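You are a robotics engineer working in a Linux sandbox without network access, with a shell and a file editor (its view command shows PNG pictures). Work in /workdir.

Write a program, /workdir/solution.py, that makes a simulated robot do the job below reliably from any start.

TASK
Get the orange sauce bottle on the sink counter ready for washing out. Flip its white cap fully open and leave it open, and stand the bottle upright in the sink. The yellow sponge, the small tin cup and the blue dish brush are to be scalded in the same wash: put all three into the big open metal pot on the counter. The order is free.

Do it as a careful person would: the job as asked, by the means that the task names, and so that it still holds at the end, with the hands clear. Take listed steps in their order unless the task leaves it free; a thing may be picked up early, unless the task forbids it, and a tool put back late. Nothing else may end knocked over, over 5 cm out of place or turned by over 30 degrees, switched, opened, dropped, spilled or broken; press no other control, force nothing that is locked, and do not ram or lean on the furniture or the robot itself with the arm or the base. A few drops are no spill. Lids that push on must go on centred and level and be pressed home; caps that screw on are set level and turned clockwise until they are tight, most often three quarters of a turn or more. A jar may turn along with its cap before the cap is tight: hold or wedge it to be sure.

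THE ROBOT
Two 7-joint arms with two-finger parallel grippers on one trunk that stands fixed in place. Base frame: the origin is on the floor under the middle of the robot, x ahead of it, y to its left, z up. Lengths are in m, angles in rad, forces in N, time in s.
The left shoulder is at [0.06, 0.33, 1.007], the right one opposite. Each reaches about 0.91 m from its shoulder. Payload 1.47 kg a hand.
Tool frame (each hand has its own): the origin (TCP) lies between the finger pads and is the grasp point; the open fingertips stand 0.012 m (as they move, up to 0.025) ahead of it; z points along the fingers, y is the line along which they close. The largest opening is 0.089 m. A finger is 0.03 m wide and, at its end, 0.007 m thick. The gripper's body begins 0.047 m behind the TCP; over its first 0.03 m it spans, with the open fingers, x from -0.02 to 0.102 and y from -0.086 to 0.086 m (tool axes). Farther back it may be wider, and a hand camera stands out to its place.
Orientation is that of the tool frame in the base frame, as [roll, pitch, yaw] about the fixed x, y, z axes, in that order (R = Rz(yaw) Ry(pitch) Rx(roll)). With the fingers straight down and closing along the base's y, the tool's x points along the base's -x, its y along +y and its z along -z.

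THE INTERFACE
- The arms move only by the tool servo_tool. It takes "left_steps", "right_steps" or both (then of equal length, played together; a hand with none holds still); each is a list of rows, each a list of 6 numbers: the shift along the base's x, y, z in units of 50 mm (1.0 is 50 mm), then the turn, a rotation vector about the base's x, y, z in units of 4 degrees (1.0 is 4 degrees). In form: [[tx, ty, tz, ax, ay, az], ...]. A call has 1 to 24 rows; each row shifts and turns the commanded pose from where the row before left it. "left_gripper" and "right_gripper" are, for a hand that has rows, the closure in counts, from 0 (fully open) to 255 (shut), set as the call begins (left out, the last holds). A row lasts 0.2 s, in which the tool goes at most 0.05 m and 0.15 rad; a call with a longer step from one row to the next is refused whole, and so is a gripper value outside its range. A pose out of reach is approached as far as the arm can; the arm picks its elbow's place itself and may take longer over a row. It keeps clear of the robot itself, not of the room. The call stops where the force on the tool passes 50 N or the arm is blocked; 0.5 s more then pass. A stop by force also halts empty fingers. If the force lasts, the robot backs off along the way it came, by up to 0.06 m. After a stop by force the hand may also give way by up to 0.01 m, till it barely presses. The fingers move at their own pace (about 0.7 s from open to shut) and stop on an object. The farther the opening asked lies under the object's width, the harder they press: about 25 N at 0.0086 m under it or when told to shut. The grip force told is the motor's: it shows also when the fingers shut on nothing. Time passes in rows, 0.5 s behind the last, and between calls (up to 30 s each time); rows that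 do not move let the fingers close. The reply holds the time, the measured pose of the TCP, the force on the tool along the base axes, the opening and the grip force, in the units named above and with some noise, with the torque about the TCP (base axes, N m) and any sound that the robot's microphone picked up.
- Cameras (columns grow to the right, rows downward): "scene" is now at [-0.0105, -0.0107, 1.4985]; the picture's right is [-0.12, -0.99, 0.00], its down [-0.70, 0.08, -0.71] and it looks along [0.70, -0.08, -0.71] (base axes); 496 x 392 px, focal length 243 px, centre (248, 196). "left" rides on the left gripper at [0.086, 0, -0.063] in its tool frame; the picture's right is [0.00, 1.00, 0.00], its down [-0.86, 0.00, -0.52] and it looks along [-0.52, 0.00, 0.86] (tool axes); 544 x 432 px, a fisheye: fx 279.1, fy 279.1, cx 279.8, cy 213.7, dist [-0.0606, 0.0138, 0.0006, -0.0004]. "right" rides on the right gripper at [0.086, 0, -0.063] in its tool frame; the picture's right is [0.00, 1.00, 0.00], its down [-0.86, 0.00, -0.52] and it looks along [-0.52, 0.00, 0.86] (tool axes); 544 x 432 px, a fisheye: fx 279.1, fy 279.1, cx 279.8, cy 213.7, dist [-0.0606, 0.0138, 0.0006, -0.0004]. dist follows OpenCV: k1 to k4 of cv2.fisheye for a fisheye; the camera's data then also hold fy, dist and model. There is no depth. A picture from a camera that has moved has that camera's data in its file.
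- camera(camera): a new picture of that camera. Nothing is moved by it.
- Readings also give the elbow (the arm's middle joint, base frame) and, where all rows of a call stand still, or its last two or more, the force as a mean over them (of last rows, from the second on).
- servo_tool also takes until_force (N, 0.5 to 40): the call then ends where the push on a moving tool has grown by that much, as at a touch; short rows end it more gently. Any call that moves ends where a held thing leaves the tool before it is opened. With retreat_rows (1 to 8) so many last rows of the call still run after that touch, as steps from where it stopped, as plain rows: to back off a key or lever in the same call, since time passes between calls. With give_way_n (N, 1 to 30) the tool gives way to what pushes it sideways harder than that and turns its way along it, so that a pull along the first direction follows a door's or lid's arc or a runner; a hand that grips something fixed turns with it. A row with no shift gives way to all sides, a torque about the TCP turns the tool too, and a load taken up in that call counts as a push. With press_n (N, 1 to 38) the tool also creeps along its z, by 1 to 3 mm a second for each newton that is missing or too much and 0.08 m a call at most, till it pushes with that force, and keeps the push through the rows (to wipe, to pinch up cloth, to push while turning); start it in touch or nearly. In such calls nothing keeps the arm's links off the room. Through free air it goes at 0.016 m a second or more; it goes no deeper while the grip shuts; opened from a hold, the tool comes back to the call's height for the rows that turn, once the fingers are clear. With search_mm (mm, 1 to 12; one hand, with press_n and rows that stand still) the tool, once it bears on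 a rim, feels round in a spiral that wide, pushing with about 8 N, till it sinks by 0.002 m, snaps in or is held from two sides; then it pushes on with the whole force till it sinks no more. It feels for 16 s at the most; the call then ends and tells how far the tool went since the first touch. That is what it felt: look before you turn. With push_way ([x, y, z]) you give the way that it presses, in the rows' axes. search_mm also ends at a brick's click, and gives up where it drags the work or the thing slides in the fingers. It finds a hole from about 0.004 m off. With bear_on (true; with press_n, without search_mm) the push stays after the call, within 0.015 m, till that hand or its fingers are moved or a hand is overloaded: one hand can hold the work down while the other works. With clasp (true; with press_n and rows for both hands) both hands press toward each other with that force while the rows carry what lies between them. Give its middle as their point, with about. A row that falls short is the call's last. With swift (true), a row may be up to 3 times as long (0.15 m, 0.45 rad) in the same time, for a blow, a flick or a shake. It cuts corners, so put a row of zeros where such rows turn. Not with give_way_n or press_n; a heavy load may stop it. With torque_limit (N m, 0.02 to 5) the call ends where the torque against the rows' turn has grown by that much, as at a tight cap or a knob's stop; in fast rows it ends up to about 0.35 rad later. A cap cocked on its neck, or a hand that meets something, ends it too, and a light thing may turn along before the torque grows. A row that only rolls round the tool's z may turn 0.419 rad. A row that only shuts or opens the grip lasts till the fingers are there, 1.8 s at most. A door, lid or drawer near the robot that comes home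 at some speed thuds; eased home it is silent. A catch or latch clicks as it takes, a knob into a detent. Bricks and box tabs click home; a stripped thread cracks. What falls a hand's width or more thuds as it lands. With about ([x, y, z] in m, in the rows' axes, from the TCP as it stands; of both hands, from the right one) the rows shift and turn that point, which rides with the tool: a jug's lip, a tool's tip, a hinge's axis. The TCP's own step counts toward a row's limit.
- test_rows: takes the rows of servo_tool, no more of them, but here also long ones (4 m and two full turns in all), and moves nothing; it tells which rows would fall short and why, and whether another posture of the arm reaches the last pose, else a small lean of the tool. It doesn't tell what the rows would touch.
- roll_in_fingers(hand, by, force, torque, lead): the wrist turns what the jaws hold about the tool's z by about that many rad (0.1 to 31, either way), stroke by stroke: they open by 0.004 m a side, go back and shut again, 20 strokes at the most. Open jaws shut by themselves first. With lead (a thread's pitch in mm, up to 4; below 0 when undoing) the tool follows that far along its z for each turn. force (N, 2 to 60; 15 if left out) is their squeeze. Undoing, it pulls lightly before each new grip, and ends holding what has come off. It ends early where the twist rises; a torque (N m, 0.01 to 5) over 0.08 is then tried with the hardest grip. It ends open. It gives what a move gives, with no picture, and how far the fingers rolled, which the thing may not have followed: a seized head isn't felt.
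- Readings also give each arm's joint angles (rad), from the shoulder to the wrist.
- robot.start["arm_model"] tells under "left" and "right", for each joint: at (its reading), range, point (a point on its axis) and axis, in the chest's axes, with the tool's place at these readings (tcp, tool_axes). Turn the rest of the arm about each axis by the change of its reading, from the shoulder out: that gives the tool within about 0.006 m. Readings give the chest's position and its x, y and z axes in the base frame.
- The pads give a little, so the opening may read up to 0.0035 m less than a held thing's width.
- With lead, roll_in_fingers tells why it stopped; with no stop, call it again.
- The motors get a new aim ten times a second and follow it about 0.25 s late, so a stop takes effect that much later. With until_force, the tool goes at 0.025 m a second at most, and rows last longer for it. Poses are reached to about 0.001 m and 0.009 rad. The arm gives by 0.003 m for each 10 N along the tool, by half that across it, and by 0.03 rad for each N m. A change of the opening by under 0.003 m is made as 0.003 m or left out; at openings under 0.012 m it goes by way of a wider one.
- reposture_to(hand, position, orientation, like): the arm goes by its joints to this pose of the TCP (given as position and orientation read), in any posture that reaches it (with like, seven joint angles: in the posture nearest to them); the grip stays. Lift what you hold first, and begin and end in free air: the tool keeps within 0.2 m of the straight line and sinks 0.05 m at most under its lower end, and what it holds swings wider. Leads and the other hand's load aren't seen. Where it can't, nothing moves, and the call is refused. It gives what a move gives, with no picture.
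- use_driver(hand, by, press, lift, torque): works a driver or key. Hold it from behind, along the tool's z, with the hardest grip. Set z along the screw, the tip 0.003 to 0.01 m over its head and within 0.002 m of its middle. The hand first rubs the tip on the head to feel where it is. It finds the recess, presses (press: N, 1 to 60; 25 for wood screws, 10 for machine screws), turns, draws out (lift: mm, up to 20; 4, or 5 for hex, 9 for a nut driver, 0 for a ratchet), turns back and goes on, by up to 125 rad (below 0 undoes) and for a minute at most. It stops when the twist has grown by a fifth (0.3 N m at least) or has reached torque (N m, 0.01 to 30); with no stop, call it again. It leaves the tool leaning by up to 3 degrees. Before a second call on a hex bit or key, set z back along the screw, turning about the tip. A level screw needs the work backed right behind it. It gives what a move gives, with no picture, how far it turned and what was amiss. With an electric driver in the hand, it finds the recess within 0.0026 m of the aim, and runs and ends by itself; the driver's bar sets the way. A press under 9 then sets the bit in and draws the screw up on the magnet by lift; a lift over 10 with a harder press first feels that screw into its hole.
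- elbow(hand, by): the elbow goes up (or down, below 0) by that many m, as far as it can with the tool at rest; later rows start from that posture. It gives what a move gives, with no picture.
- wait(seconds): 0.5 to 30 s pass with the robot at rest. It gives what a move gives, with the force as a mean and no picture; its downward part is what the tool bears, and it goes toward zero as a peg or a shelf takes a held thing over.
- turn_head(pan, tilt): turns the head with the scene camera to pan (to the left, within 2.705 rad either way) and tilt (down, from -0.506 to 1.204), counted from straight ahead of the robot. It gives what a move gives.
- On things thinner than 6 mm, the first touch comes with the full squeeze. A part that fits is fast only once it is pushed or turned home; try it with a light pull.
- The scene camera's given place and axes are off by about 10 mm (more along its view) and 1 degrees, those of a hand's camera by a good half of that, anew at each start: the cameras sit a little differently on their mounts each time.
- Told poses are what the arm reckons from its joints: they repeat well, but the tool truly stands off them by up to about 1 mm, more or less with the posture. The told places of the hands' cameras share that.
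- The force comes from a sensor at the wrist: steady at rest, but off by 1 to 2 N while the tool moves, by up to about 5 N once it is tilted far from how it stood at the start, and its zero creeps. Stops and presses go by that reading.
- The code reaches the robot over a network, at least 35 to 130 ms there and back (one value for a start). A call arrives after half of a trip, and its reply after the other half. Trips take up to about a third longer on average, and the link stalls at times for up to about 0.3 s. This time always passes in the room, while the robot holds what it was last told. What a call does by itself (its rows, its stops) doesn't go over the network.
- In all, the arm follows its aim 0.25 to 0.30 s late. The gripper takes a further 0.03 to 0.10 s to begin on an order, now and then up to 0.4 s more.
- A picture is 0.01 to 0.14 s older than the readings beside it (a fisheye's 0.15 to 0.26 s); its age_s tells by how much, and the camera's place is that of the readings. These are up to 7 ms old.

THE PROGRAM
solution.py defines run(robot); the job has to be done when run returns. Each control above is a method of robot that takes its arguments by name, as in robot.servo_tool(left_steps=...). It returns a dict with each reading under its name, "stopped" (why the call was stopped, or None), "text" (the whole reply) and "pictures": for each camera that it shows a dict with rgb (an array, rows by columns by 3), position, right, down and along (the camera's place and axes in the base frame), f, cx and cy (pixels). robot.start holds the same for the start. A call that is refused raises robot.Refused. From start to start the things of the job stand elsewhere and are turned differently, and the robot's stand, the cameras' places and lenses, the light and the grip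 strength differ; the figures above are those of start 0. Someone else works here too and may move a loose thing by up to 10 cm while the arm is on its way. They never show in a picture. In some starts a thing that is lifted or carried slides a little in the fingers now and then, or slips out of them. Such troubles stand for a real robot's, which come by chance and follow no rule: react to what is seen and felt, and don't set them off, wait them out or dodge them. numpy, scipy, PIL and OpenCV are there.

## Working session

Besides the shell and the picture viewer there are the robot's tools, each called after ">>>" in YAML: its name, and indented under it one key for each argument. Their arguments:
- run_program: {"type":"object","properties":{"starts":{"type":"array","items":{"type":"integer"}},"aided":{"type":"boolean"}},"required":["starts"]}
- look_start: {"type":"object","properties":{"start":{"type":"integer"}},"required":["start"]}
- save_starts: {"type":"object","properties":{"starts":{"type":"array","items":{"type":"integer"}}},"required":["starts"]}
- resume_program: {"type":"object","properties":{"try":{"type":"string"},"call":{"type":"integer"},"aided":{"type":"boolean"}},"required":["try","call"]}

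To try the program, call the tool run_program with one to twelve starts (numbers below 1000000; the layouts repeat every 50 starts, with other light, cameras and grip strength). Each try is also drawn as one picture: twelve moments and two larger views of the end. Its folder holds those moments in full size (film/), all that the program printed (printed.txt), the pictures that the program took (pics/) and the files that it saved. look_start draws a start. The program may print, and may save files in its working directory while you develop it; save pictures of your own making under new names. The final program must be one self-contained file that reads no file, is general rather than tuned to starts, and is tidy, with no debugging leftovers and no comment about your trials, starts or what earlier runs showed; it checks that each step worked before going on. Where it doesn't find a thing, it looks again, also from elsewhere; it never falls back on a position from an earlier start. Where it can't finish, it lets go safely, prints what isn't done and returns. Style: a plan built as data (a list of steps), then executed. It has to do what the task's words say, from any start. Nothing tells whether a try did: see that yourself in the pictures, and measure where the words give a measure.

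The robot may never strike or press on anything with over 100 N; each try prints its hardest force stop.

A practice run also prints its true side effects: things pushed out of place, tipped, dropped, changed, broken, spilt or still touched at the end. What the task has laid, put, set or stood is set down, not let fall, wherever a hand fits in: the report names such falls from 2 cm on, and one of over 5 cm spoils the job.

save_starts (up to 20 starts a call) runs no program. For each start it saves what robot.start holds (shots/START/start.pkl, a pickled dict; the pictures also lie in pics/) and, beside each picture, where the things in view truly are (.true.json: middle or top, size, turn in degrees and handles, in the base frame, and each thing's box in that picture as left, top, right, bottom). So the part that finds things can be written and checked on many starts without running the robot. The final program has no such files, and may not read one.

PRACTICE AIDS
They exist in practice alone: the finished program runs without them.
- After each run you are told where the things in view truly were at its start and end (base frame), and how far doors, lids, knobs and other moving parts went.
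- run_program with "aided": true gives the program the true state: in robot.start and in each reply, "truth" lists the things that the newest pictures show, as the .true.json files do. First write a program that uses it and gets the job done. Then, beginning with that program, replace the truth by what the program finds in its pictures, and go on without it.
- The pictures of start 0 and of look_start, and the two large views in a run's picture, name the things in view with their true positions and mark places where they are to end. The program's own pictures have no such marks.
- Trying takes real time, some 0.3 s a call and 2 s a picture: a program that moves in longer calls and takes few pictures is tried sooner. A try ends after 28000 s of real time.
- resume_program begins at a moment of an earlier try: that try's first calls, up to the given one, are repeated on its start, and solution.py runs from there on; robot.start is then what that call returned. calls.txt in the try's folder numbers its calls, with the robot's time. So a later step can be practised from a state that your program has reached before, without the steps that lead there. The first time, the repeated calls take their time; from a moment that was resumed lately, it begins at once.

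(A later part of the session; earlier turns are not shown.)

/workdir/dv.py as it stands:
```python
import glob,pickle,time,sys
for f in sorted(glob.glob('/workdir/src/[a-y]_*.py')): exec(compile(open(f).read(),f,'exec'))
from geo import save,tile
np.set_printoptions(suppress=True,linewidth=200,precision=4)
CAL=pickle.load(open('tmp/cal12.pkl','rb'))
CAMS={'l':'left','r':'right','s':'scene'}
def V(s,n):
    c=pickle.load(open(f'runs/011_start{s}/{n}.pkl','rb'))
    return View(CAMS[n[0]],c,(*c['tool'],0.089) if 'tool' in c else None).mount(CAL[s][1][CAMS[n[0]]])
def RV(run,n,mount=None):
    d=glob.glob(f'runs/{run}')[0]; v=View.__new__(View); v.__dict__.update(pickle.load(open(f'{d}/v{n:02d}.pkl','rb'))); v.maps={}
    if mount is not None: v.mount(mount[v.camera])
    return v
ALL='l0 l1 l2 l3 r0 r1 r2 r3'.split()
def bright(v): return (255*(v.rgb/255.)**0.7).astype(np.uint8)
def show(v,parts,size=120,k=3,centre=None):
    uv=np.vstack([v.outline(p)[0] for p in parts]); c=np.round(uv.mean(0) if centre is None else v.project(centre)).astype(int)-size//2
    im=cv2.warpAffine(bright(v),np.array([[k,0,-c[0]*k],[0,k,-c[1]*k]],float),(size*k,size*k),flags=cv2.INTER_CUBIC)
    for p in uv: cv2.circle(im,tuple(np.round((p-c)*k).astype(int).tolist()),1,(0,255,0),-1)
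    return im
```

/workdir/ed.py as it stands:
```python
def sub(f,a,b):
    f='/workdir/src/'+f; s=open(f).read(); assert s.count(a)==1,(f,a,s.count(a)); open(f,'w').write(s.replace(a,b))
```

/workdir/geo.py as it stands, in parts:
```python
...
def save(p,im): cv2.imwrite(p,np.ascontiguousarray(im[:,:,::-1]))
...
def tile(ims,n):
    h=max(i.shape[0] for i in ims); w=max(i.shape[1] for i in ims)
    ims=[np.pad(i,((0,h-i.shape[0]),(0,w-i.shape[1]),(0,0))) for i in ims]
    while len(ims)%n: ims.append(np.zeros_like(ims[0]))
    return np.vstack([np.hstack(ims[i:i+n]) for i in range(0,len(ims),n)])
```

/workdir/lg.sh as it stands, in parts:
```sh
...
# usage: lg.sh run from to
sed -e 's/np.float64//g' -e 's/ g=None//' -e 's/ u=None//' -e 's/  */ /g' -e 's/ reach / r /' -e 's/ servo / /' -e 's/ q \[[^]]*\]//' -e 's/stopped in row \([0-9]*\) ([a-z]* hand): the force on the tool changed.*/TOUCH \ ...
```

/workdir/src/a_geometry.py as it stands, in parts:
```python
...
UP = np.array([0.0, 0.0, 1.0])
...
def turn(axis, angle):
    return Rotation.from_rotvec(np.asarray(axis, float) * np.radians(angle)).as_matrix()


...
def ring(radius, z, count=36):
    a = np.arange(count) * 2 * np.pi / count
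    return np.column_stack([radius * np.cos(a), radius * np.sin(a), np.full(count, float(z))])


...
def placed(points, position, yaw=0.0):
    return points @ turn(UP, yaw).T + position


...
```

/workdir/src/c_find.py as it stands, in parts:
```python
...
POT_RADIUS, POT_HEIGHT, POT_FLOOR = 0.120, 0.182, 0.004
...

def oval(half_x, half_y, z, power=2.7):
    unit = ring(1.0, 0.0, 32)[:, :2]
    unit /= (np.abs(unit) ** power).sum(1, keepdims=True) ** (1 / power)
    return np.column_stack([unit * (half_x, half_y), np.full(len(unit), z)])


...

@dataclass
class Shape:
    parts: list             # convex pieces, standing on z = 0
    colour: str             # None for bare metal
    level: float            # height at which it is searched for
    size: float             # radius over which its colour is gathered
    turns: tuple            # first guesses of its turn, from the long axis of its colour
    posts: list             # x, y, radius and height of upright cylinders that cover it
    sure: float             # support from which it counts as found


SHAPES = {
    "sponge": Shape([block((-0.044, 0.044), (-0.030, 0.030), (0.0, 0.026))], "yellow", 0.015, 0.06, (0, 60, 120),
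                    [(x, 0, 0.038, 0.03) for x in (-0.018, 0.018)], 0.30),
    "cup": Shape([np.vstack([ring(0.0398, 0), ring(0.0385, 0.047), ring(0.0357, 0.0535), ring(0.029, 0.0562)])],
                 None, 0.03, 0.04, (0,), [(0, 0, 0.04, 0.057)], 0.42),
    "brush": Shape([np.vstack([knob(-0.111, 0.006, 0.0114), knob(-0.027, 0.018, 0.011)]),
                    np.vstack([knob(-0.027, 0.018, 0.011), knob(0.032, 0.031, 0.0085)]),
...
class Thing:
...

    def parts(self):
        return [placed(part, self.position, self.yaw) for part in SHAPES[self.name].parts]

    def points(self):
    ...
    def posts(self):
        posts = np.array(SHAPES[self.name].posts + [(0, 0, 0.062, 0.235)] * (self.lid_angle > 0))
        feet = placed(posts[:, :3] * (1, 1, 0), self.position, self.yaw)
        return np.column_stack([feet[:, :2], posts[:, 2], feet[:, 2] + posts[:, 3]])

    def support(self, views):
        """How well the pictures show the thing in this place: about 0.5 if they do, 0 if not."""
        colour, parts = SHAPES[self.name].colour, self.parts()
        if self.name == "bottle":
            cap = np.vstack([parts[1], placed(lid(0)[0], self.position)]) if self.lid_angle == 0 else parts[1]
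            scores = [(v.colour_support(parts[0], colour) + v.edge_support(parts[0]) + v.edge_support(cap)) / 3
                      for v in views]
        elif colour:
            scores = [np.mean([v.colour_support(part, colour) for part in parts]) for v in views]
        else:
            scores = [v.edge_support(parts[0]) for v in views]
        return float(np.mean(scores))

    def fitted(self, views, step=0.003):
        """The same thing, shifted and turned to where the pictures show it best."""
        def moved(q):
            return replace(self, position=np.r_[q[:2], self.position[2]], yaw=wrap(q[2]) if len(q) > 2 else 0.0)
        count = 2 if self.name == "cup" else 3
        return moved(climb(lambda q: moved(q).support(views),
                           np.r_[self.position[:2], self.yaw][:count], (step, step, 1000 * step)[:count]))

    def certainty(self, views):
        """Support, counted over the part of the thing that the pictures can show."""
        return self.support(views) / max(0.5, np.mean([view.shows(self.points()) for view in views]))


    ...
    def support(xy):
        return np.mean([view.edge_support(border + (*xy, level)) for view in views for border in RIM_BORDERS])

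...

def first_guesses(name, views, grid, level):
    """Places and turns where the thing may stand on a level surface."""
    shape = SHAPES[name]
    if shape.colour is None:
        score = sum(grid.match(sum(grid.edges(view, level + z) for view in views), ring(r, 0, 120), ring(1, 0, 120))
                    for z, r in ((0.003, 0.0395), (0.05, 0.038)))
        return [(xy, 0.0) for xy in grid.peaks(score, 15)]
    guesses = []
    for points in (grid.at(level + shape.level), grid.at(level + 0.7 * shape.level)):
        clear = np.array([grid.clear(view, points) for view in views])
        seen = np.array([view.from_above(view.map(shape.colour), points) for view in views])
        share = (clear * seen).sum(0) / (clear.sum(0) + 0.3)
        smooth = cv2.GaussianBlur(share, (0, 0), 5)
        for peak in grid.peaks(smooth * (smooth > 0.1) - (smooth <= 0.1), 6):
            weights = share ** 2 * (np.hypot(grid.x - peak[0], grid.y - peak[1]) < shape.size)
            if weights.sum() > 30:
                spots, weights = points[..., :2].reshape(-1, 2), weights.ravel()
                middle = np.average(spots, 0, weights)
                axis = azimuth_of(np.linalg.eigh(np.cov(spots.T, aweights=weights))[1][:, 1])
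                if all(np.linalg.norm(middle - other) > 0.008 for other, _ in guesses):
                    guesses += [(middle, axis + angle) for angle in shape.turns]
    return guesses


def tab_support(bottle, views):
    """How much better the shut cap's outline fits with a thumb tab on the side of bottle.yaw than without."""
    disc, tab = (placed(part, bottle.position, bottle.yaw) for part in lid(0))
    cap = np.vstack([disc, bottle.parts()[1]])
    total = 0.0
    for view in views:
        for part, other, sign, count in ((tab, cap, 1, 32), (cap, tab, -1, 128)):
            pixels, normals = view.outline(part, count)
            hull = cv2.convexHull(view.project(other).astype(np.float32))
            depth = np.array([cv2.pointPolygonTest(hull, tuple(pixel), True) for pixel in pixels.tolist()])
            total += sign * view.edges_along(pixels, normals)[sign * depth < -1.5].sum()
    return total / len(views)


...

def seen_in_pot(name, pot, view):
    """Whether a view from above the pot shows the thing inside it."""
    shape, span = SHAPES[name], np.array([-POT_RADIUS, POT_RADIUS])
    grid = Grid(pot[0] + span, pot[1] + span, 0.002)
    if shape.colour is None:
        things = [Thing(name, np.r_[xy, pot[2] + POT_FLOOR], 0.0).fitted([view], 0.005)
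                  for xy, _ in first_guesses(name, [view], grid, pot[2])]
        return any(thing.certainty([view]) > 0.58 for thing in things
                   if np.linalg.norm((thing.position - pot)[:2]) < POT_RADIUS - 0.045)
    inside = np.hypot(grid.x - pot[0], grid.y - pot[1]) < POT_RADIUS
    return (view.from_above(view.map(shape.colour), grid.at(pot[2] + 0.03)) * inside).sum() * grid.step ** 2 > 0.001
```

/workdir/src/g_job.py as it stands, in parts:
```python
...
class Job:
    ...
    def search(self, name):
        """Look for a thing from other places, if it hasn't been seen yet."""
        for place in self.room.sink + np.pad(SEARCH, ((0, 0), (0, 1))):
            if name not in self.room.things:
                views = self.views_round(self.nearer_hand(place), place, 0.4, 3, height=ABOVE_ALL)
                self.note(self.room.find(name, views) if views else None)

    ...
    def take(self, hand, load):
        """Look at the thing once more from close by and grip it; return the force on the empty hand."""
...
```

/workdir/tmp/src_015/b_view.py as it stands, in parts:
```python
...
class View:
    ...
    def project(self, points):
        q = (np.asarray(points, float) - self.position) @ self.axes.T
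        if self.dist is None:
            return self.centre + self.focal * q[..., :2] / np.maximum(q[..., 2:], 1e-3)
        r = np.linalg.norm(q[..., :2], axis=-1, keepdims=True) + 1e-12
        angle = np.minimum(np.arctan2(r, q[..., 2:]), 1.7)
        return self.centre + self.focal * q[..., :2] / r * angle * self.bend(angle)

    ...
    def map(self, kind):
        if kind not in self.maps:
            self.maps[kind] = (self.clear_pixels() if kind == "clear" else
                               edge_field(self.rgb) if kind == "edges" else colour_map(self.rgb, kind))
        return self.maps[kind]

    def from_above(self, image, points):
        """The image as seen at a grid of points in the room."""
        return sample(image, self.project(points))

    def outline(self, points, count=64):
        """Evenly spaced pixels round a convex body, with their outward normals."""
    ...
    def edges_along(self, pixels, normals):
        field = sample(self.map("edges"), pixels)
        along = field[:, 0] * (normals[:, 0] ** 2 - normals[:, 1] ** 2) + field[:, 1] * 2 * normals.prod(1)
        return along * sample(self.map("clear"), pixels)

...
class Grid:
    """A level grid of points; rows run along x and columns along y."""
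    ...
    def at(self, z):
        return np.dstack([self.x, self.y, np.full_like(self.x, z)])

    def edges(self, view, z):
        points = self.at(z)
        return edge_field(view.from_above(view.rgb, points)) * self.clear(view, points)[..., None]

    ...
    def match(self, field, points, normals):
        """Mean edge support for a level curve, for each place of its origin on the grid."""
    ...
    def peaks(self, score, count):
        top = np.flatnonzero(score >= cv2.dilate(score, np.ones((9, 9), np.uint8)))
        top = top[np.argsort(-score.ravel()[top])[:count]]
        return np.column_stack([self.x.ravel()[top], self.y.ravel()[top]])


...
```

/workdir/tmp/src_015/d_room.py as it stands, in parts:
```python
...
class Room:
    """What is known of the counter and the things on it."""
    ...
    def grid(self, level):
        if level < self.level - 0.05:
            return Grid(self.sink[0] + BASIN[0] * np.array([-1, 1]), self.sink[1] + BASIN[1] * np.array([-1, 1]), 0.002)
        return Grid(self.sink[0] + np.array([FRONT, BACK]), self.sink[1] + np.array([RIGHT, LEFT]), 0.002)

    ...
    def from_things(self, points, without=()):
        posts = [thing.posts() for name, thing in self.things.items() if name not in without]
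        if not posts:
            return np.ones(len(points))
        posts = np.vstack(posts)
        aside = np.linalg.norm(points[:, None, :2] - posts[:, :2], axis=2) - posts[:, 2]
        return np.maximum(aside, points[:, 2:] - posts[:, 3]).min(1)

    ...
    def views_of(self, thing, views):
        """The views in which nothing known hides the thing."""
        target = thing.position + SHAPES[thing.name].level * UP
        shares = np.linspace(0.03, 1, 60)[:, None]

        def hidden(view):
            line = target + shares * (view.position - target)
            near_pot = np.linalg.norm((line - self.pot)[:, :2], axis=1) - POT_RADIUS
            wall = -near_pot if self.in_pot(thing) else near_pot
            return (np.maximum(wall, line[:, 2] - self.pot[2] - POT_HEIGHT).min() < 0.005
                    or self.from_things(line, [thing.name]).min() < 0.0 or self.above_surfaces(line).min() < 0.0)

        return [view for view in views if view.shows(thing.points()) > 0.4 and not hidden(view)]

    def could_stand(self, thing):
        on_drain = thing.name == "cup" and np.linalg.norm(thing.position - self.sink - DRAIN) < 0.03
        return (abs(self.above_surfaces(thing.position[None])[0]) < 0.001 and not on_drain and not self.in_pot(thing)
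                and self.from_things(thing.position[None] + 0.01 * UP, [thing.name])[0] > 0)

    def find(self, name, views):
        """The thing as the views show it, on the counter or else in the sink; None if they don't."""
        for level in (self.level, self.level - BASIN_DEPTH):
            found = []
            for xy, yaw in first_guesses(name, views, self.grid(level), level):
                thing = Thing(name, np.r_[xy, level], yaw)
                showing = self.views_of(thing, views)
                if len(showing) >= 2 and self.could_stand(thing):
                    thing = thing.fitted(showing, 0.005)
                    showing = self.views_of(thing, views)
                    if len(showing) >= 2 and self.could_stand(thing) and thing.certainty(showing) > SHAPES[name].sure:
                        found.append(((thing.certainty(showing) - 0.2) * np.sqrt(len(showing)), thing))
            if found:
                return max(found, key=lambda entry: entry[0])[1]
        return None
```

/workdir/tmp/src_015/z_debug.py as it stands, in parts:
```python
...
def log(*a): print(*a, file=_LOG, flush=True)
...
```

View /workdir/tmp/a.png

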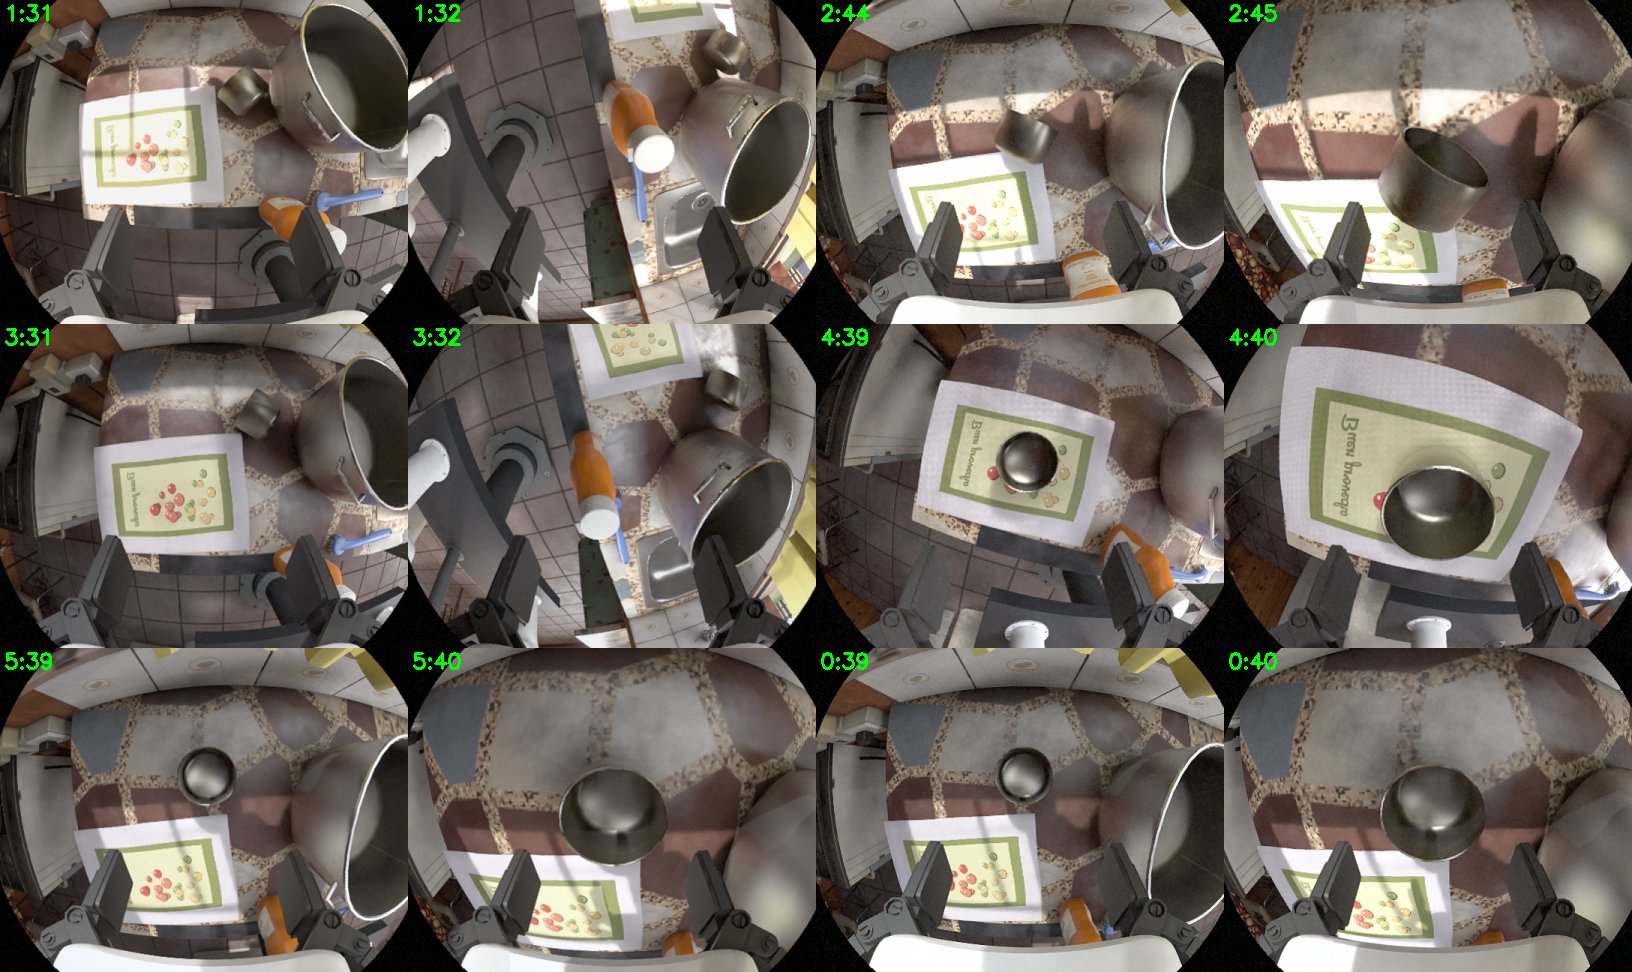

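```bash
cd /workdir; mkdir -p tmp/src_v22; cp src/*.py tmp/src_v22/; python3 - <<'E'
from ed import sub
sub('c_find.py','''    sure: float             # support from which it counts as found


SHAPES = {
''','''    sure: float             # support from which it counts as found
    contours: tuple = ()    # level curves by whose edges bare metal is searched for


CUP = np.vstack([ring(0.0398, 0), ring(0.0385, 0.047), ring(0.0357, 0.0535), ring(0.029, 0.0562)])
SHAPES = {  # each thing as it stands, and the other ways in which the cup may come to rest
''')
sub('c_find.py','''    "cup": Shape([np.vstack([ring(0.0398, 0), ring(0.0385, 0.047), ring(0.0357, 0.0535), ring(0.029, 0.0562)])],
                 None, 0.03, 0.04, (0,), [(0, 0, 0.04, 0.057)], 0.42),
''','''    "cup": Shape([CUP], None, 0.03, 0.04, (0,), [(0, 0, 0.04, 0.057)], 0.42,
                 (ring(0.0395, 0.003, 120), ring(0.038, 0.05, 120))),
    "cup, mouth up": Shape([(0, 0, 0.0562) - CUP], None, 0.03, 0.04, (0,), [(0, 0, 0.04, 0.057)], 0.42,
                           (ring(0.0395, 0.055, 120), ring(0.038, 0.007, 120))),
    "cup, on its side": Shape([(CUP - 0.028 * UP) @ turn((0, 1, 0), 91.6).T + 0.039 * UP], None, 0.039, 0.04,
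                              tuple(range(0, 360, 15)), [(0, 0, 0.049, 0.079)], 0.42,
                              (oval(0.029, 0.041, 0.039, 8.0, 120),)),
''')
sub('c_find.py','''def oval(half_x, half_y, z, power=2.7):
    unit = ring(1.0, 0.0, 32)[:, :2]
''','''def oval(half_x, half_y, z, power=2.7, count=32):
    unit = ring(1.0, 0.0, count)[:, :2]
''')
sub('c_find.py','''@dataclass
class Thing:
    name: str
''','''def forms_of(name):
    return [form for form in SHAPES if form.startswith(name)]


@dataclass
class Thing:
    form: str               # its key in SHAPES
''')
sub('c_find.py','''    def parts(self):
        return [placed(part, self.position, self.yaw) for part in SHAPES[self.name].parts]
''','''    @property
    def name(self):
        return self.form.split(",")[0]

    @property
    def shape(self):
        return SHAPES[self.form]

    def parts(self):
        return [placed(part, self.position, self.yaw) for part in self.shape.parts]
''')
sub('c_find.py','np.array(SHAPES[self.name].posts +','np.array(self.shape.posts +')
sub('c_find.py','SHAPES[self.name].colour, self.parts()','self.shape.colour, self.parts()')
sub('c_find.py','count = 2 if self.name == "cup" else 3','count = 2 if len(self.shape.turns) == 1 else 3')
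sub('c_find.py','''def first_guesses(name, views, grid, level):
    """Places and turns where the thing may stand on a level surface."""
    shape = SHAPES[name]
    if shape.colour is None:
        score = sum(grid.match(sum(grid.edges(view, level + z) for view in views), ring(r, 0, 120), ring(1, 0, 120))
                    for z, r in ((0.003, 0.0395), (0.05, 0.038)))
        return [(xy, 0.0) for xy in grid.peaks(score, 15)]
    guesses = []
''','''def guesses_by_edges(form, views, grid, level):
    """Where and how a thing of bare metal may stand on a level surface."""
    shape, scores = SHAPES[form], 0.0
    for contour in shape.contours:
        field = sum(grid.edges(view, level + contour[0, 2]) for view in views)
        normals = np.cross(np.roll(contour, -1, 0) - np.roll(contour, 1, 0), UP)
        normals /= np.linalg.norm(normals, axis=1, keepdims=True)
        scores += np.array([grid.match(field, placed(contour, 0.0, yaw), placed(normals, 0.0, yaw))
                            for yaw in shape.turns if yaw < 180])
    return [max((Thing(form, np.r_[xy, level], yaw) for yaw in shape.turns), key=lambda thing: thing.support(views))
            for xy in grid.peaks(scores.max(0), 15)]


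def guesses_by_colour(form, views, grid, level):
    """Where and how a coloured thing may stand on a level surface."""
    shape, guesses = SHAPES[form], []
''')
sub('c_find.py','''                if all(np.linalg.norm(middle - other) > 0.008 for other, _ in guesses):
                    guesses += [(middle, axis + angle) for angle in shape.turns]
    return guesses
''','''                if all(np.linalg.norm(middle - other.position[:2]) > 0.008 for other in guesses):
                    guesses += [Thing(form, np.r_[middle, level], axis + angle) for angle in shape.turns]
    return guesses


def first_guesses(name, views, grid, level):
    guess = guesses_by_colour if SHAPES[name].colour else guesses_by_edges
    return [thing for form in forms_of(name) for thing in guess(form, views, grid, level)]
''')
sub('c_find.py','''        things = [Thing(name, np.r_[xy, pot[2] + POT_FLOOR], 0.0).fitted([view], 0.005)
                  for xy, _ in first_guesses(name, [view], grid, pot[2])]
''','''        things = (thing.fitted([view], 0.005) for thing in first_guesses(name, [view], grid, pot[2] + POT_FLOOR))
''')
sub('d_room.py','SHAPES[thing.name].level * UP','thing.shape.level * UP')
sub('d_room.py','''            for xy, yaw in first_guesses(name, views, self.grid(level), level):
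                thing = Thing(name, np.r_[xy, level], yaw)
''','''            for thing in first_guesses(name, views, self.grid(level), level):
''')
E
grep -n "SHAPES\[\|GRIPS\[" src/[d-g]*.py
cat > tmp/cupfind.py <<'E'
import os,sys,re; sys.path.insert(0,'/workdir'); os.environ['OMP_NUM_THREADS']=os.environ['OPENBLAS_NUM_THREADS']='1'
from dv import *
import multiprocessing as mp
cv2.setNumThreads(1)
def nums(s): return np.array([float(x) for x in re.findall(r'-?\d+\.?\d*(?:e-?\d+)?',s)])
def surveys(run):
    L=open(f'runs/{run}/log.txt').read().split('\n'); out=[]; last=0; potted=False
    for i,l in enumerate(L):
        if l.startswith('  view'): last=int(l.split()[1])
        if l.startswith('INPOT cup True'): potted=True
        if l.startswith('SURVEY') and not potted:
            sink=nums(l.split('pot')[0]); pot=sink+nums(l.split('pot')[1].split('{')[0])
            m={k:nums(re.search(f"'{k}': array\\((.*?)\\)",l).group(1))/1000 for k in('left','right')}
            room=Room(sink); room.pot=pot; room.handles=130; old=None
            for t in L[i+1:i+5]:
                if t.startswith('    '):
                    v=nums(t); n=t.split()[0]
                    if n.startswith('cup'): old=v[:3]
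                    else: room.things[n]=Thing(n,v[:3],v[3])
                else: break
            out.append((run,last,room,m,old))
    return out
def one(a):
    run,last,room,m,old=a; views=[RV(run,n,m) for n in range(last-8,last+1)]; t=time.time(); found=[]
    for th in first_guesses('cup',views,room.grid(room.level),room.level):
        sh=room.views_of(th,views)
        if len(sh)>=2 and room.could_stand(th):
            th=th.fitted(sh,0.005); sh=room.views_of(th,views)
            if len(sh)>=2 and room.could_stand(th): c=th.certainty(sh); found.append(((c-0.2)*np.sqrt(len(sh)),c,len(sh),th))
    found.sort(key=lambda e:-e[0]); b=found[0][3]
    show=found[:1]+[e for e in found if e[3].form!=b.form][:1]+[e for e in found if np.linalg.norm(e[3].position-b.position)>0.04][:1]
    return f"{run} v{last} old {None if old is None else old[:2]} | "+' | '.join(f"{th.form[5:8] or 'dn'} {th.position[:2].round(3)} {th.yaw:.0f} c{c:.2f} n{n} s{s:.2f}" for s,c,n,th in show)+f' {time.time()-t:.0f}s'
if __name__=='__main__':
    jobs=[x for p in sys.argv[2:] for r in sorted(glob.glob('runs/'+p)) for x in surveys(r[5:])[slice(*eval(sys.argv[1]))]]
    with mp.Pool(2) as P:
        for s in P.imap(one,jobs): print(s,flush=True)
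E
timeout 560 python3 tmp/cupfind.py "(2,3)" '023_*'
```

```text
src/d_room.py:241:                    if len(showing) >= 2 and self.could_stand(thing) and thing.certainty(showing) > SHAPES[name].sure:
src/e_plan.py:40:    grip, found = GRIPS[thing.name], []
src/e_plan.py:57:    return any(gap > 0.015 and abs(np.degrees(np.linalg.norm(pose.lean())) - GRIPS[thing.name].best_lean) < tolerance
src/e_plan.py:175:    return route(room, hand, lifted, goal, np.mean(GRIPS[load.thing.name].widths), load) is not None
src/e_plan.py:182:    roomy = rate(room, hand, [top, pose, pose.backed(HOVER)], GRIPS[name].opening, without=[name]) > 0.012
src/e_plan.py:212:                - 0.005 * max(0.0, tilt + 2 - GRIPS[name].tilt) - 0.4 * np.linalg.norm((thing.position - place)[:2]))
src/e_plan.py:230:        if slack(pose) > -0.007 and load.carried_by(pose)[1] < GRIPS[name].tilt:
src/e_plan.py:242:        way = way_into_pot(room, load, GRIPS[thing.name].opening)
src/g_job.py:122:        if (min(thing.certainty([view]) for view in views) < 0.8 * SHAPES[name].sure
src/g_job.py:134:                and room.views_of(thing, [view]) and thing.fitted([view]).certainty([view]) < 0.7 * SHAPES[name].sure]
src/g_job.py:146:        grip = GRIPS[name]
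src/g_job.py:149:        views = self.views_round(hand, load.thing.position + SHAPES[name].level * UP, 0.3, 1, hover)
src/g_job.py:170:        least, greatest = GRIPS[name].widths
src/g_job.py:188:        body.jaws(hand, GRIPS[name].opening)
src/g_job.py:244:            spots = (spot for spot in islice(free_spots(room, thing, GRIPS[name].yaws, wish), 400)
023_start0 v38 old [0.8003 0.3254] | dn [0.8   0.325] 0 c0.79 n4 s1.18 | mou [0.794 0.326] 0 c0.71 n5 s1.14 | on  [ 0.499 -0.227] 94 c0.30 n6 s0.24 4s
023_start1 v38 old None | on  [0.687 0.47 ] -173 c0.36 n5 s0.35 | dn [ 0.546 -0.202] 0 c0.31 n6 s0.26 | dn [ 0.546 -0.202] 0 c0.31 n6 s0.26 5s
023_start2 v38 old None | on  [0.748 0.455] -170 c0.41 n5 s0.48 | dn [0.764 0.45 ] 0 c0.40 n5 s0.45 | dn [0.762 0.287] 0 c0.39 n5 s0.41 4s
023_start3 v38 old None | dn [0.761 0.578] 0 c0.37 n4 s0.34 | mou [0.756 0.57 ] 0 c0.31 n4 s0.23 | dn [0.588 0.432] 0 c0.34 n5 s0.32 5s
023_start4 v38 old [0.5286 0.4838] | mou [0.524 0.478] 0 c0.77 n4 s1.15 | dn [0.529 0.484] 0 c0.50 n4 s0.61 | on  [ 0.414 -0.32 ] -85 c0.36 n5 s0.35 4s
023_start5 v38 old [0.7994 0.2869] | dn [0.799 0.287] 0 c0.71 n4 s1.01 | mou [0.794 0.288] 0 c0.63 n5 s0.97 | on  [0.52  0.217] 104 c0.42 n2 s0.30 4s
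023_start6 v38 old [0.7155 0.2502] | dn [0.715 0.25 ] 0 c0.75 n5 s1.22 | mou [0.71  0.252] 0 c0.36 n6 s0.40 | dn [ 0.499 -0.304] 0 c0.36 n6 s0.40 4s
023_start9 v38 old [0.6854 0.2921] | dn [0.685 0.292] 0 c0.71 n3 s0.88 | mou [0.684 0.296] 0 c0.64 n3 s0.75 | dn [0.539 0.416] 0 c0.36 n5 s0.36 4s
```

```bash
cd /workdir; cat > tmp/t1.py <<'E'
import sys; sys.path.insert(0,'/workdir/tmp')
from cupfind import *
ims=[]
for s,xy in ((1,(0.762,0.358)),(2,(0.753,0.283)),(3,(0.762,0.332))):
    run,last,room,m,old=surveys(f'023_start{s}')[2]; views=[RV(run,n,m) for n in range(last-8,last+1)]
    th=Thing('cup, on its side',np.r_[xy,room.level],0); sh=room.views_of(th,views)
    c=[replace(th,yaw=y).fitted(sh,0.005) for y in range(0,360,30)]; b=max(c,key=lambda t:t.certainty(sh))
    print(s,len(sh),b,b.certainty(sh),[round(b.certainty([v]),2) for v in sh])
    G=guesses_by_edges(th.form,views,room.grid(room.level),room.level); print([(round(np.linalg.norm(g.position-b.position),3),g.yaw) for g in G])
    ims+=[show(v,b.parts(),100,3) for v in views[:5]]
save('tmp/a.png',tile(ims,5))
E
python3 tmp/t1.py | sed 's/np.float64//g'
```

```text
1 3 Thing(form='cup, on its side', position=array([0.7609, 0.3595, 0.8282]), yaw=(-135.16622796756644), lid_angle=0.0) 0.742505177532583 [(0.53), (0.96), (0.7)]
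[((0.275), 90), ((0.283), 345), ((0.273), 285), ((0.122), 75), ((0.302), 0), ((0.345), 270), ((0.316), 15), ((0.292), 270), ((0.416), 15), ((0.329), 270), ((0.292), 195), ((0.345), 0), ((0.331), 0), ((0.137), 195), ((0.402), 90)]
2 5 Thing(form='cup, on its side', position=array([0.7547, 0.2831, 0.8301]), yaw=(149.66231394923489), lid_angle=0.0) 0.7137079838071139 [(0.65), (0.49), (0.88), (0.81), (0.72)]
[((0.347), 90), ((0.072), 270), ((0.366), 345), ((0.086), 180), ((0.353), 195), ((0.558), 90), ((0.174), 180), ((0.362), 180), ((0.171), 0), ((0.576), 270), ((0.14), 90), ((0.087), 0), ((0.183), 0), ((0.627), 90), ((0.458), 0)]
3 3 Thing(form='cup, on its side', position=array([0.7618, 0.3324, 0.8316]), yaw=(-121.59288629599234), lid_angle=0.0) 0.7368078579905504 [(0.61), (0.78), (0.78)]
[((0.318), 270), ((0.329), 0), ((0.334), 90), ((0.343), 180), ((0.316), 180), ((0.338), 345), ((0.293), 165), ((0.345), 270), ((0.65), 270), ((0.635), 270), ((0.644), 0), ((0.394), 270), ((0.626), 270), ((0.525), 90), ((0.362), 270)]
```

View /workdir/tmp/a.png

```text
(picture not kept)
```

```bash
cd /workdir; python3 - <<'E'
from ed import sub
import re
s=open('src/c_find.py').read()
a=s.index('def guesses_by_edges'); b=s.index('def guesses_by_colour')
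s=s[:a]+s[b:]
a=s.index('def first_guesses'); b=s.index('def tab_support')
s=s[:a]+s[b:]
a=s.index('\n\ndef seen_in_pot')
s=s[:a]
open('src/c_find.py','w').write(s)
sub('c_find.py','''    contours: tuple = ()    # level curves by whose edges bare metal is searched for
''','')
sub('c_find.py','''[(0, 0, 0.04, 0.057)], 0.42,
                 (ring(0.0395, 0.003, 120), ring(0.038, 0.05, 120))),''','''[(0, 0, 0.04, 0.057)], 0.42),''')
sub('c_find.py','''[(0, 0, 0.04, 0.057)], 0.42,
                           (ring(0.0395, 0.055, 120), ring(0.038, 0.007, 120))),''','''[(0, 0, 0.04, 0.057)], 0.42),''')
sub('c_find.py','''tuple(range(0, 360, 15)), [(0, 0, 0.049, 0.079)], 0.42,
                              (oval(0.029, 0.041, 0.039, 8.0, 120),)),''','''tuple(range(0, 360, 20)), [(0, 0, 0.049, 0.079)], 0.42),''')
sub('c_find.py','''def oval(half_x, half_y, z, power=2.7, count=32):
    unit = ring(1.0, 0.0, count)[:, :2]
''','''def oval(half_x, half_y, z, power=2.7):
    unit = ring(1.0, 0.0, 32)[:, :2]
''')
sub('c_find.py','''def forms_of(name):
    return [form for form in SHAPES if form.startswith(name)]


''','')
sub('b_view.py','''        along = field[:, 0] * (normals[:, 0] ** 2 - normals[:, 1] ** 2) + field[:, 1] * 2 * normals.prod(1)
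''','''        along = field[..., 0] * (normals[:, 0] ** 2 - normals[:, 1] ** 2) + field[..., 1] * 2 * normals.prod(1)
''')
sub('d_room.py','''    def find(self, name, views):
''','''    def guesses_by_outline(self, form, views, grid, level):
        """Where and how a thing of bare metal may stand: its outline is slid over the pictures, tile by tile."""
        shape, spots, size = SHAPES[form], grid.at(level), 32
        scores = np.zeros((len(shape.turns), *grid.x.shape))
        for row, column in product(*(range(0, count, size) for count in grid.x.shape)):
            tile = np.s_[row:row + size, column:column + size]
            middle, raised = spots[tile].mean((0, 1)), spots[tile].reshape(-1, 3) + shape.level * UP
            showing = self.views_of(Thing(form, middle, 0.0), views)
            for view in showing:
                shifts = (view.project(raised) - view.project(raised.mean(0)))[:, None]
                for score, yaw in zip(scores, shape.turns):
                    pixels, normals = view.outline(placed(shape.parts[0], middle, yaw), 32)
                    support = view.edges_along(pixels + shifts, normals).mean(1)
                    score[tile] += (support.reshape(score[tile].shape) - 0.1) / np.sqrt(len(showing))
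        best = np.take(shape.turns, scores.argmax(0))
        return [Thing(form, np.r_[x, y, level], float(best[(grid.x == x) & (grid.y == y)][0]))
                for x, y in grid.peaks(scores.max(0), 10)]

    def first_guesses(self, name, views, grid, level):
        guesses = guesses_by_colour if SHAPES[name].colour else self.guesses_by_outline
        return [thing for form in SHAPES if form.startswith(name) for thing in guesses(form, views, grid, level)]

    def seen_in_pot(self, name, view):
        """Whether a view from above the pot shows the thing inside it."""
        colour, pot, span = SHAPES[name].colour, self.pot, np.array([-POT_RADIUS, POT_RADIUS])
        grid = Grid(pot[0] + span, pot[1] + span, 0.002)
        if colour is None:
            things = (thing.fitted([view], 0.005) for thing in self.first_guesses(name, [view], grid, pot[2] + POT_FLOOR))
            return any(thing.certainty([view]) > 0.58 and self.stands_free(thing)
                       and np.linalg.norm((thing.position - pot)[:2]) < POT_RADIUS - 0.04 for thing in things)
        inside = np.hypot(grid.x - pot[0], grid.y - pot[1]) < POT_RADIUS
        return (view.from_above(view.map(colour), grid.at(pot[2] + 0.03)) * inside).sum() * grid.step ** 2 > 0.001

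    def find(self, name, views):
''')
sub('d_room.py','''    def could_stand(self, thing):
''','''    def stands_free(self, thing):
        return self.from_things(thing.position[None] + 0.01 * UP, [thing.name])[0] > 0

    def could_stand(self, thing):
''')
sub('d_room.py','''                and self.from_things(thing.position[None] + 0.01 * UP, [thing.name])[0] > 0)
''','''                and self.stands_free(thing))
''')
sub('d_room.py','for thing in first_guesses(name','for thing in self.first_guesses(name')
E
sed -i "s/for th in first_guesses/for th in room.first_guesses/" tmp/cupfind.py; tail -30 src/c_find.py | head -8; timeout 560 python3 tmp/cupfind.py "(2,3)" '023_*'
```

```text
    cap = np.vstack([disc, bottle.parts()[1]])
    total = 0.0
    for view in views:
        for part, other, sign, count in ((tab, cap, 1, 32), (cap, tab, -1, 128)):
            pixels, normals = view.outline(part, count)
            hull = cv2.convexHull(view.project(other).astype(np.float32))
            depth = np.array([cv2.pointPolygonTest(hull, tuple(pixel), True) for pixel in pixels.tolist()])
            total += sign * view.edges_along(pixels, normals)[sign * depth < -1.5].sum()
023_start0 v38 old [0.8003 0.3254] | dn [0.8   0.325] 0 c0.79 n4 s1.18 | mou [0.794 0.326] 0 c0.71 n5 s1.14 | on  [ 0.487 -0.443] 0 c0.46 n3 s0.45 11s
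023_start1 v38 old None | on  [0.761 0.359] -135 c0.56 n4 s0.72 | dn [ 0.545 -0.288] 0 c0.33 n6 s0.33 | on  [ 0.537 -0.288] -2 c0.40 n6 s0.50 11s
023_start2 v38 old None | on  [0.755 0.283] 150 c0.71 n5 s1.15 | dn [0.764 0.45 ] 0 c0.40 n5 s0.45 | on  [0.748 0.445] 93 c0.44 n5 s0.54 12s
023_start3 v38 old None | on  [0.762 0.332] -122 c0.74 n3 s0.93 | dn [0.599 0.433] 0 c0.34 n5 s0.31 | on  [0.62  0.427] 94 c0.47 n5 s0.60 11s
023_start4 v38 old [0.5286 0.4838] | mou [0.524 0.478] 0 c0.77 n4 s1.15 | on  [0.529 0.481] 61 c0.57 n3 s0.65 | on  [0.533 0.413] -82 c0.45 n5 s0.56 11s
023_start5 v38 old [0.7994 0.2869] | dn [0.799 0.287] 0 c0.71 n4 s1.01 | mou [0.794 0.288] 0 c0.63 n5 s0.97 | on  [0.588 0.328] 5 c0.41 n4 s0.41 11s
023_start6 v38 old [0.7155 0.2502] | dn [0.716 0.25 ] 0 c0.75 n5 s1.22 | on  [ 0.492 -0.208] 1 c0.36 n7 s0.43 | on  [ 0.492 -0.208] 1 c0.36 n7 s0.43 11s
023_start9 v38 old [0.6854 0.2921] | dn [0.685 0.292] 0 c0.71 n3 s0.88 | mou [0.684 0.296] 0 c0.64 n3 s0.75 | on  [0.54  0.423] 96 c0.49 n5 s0.66 11s
```

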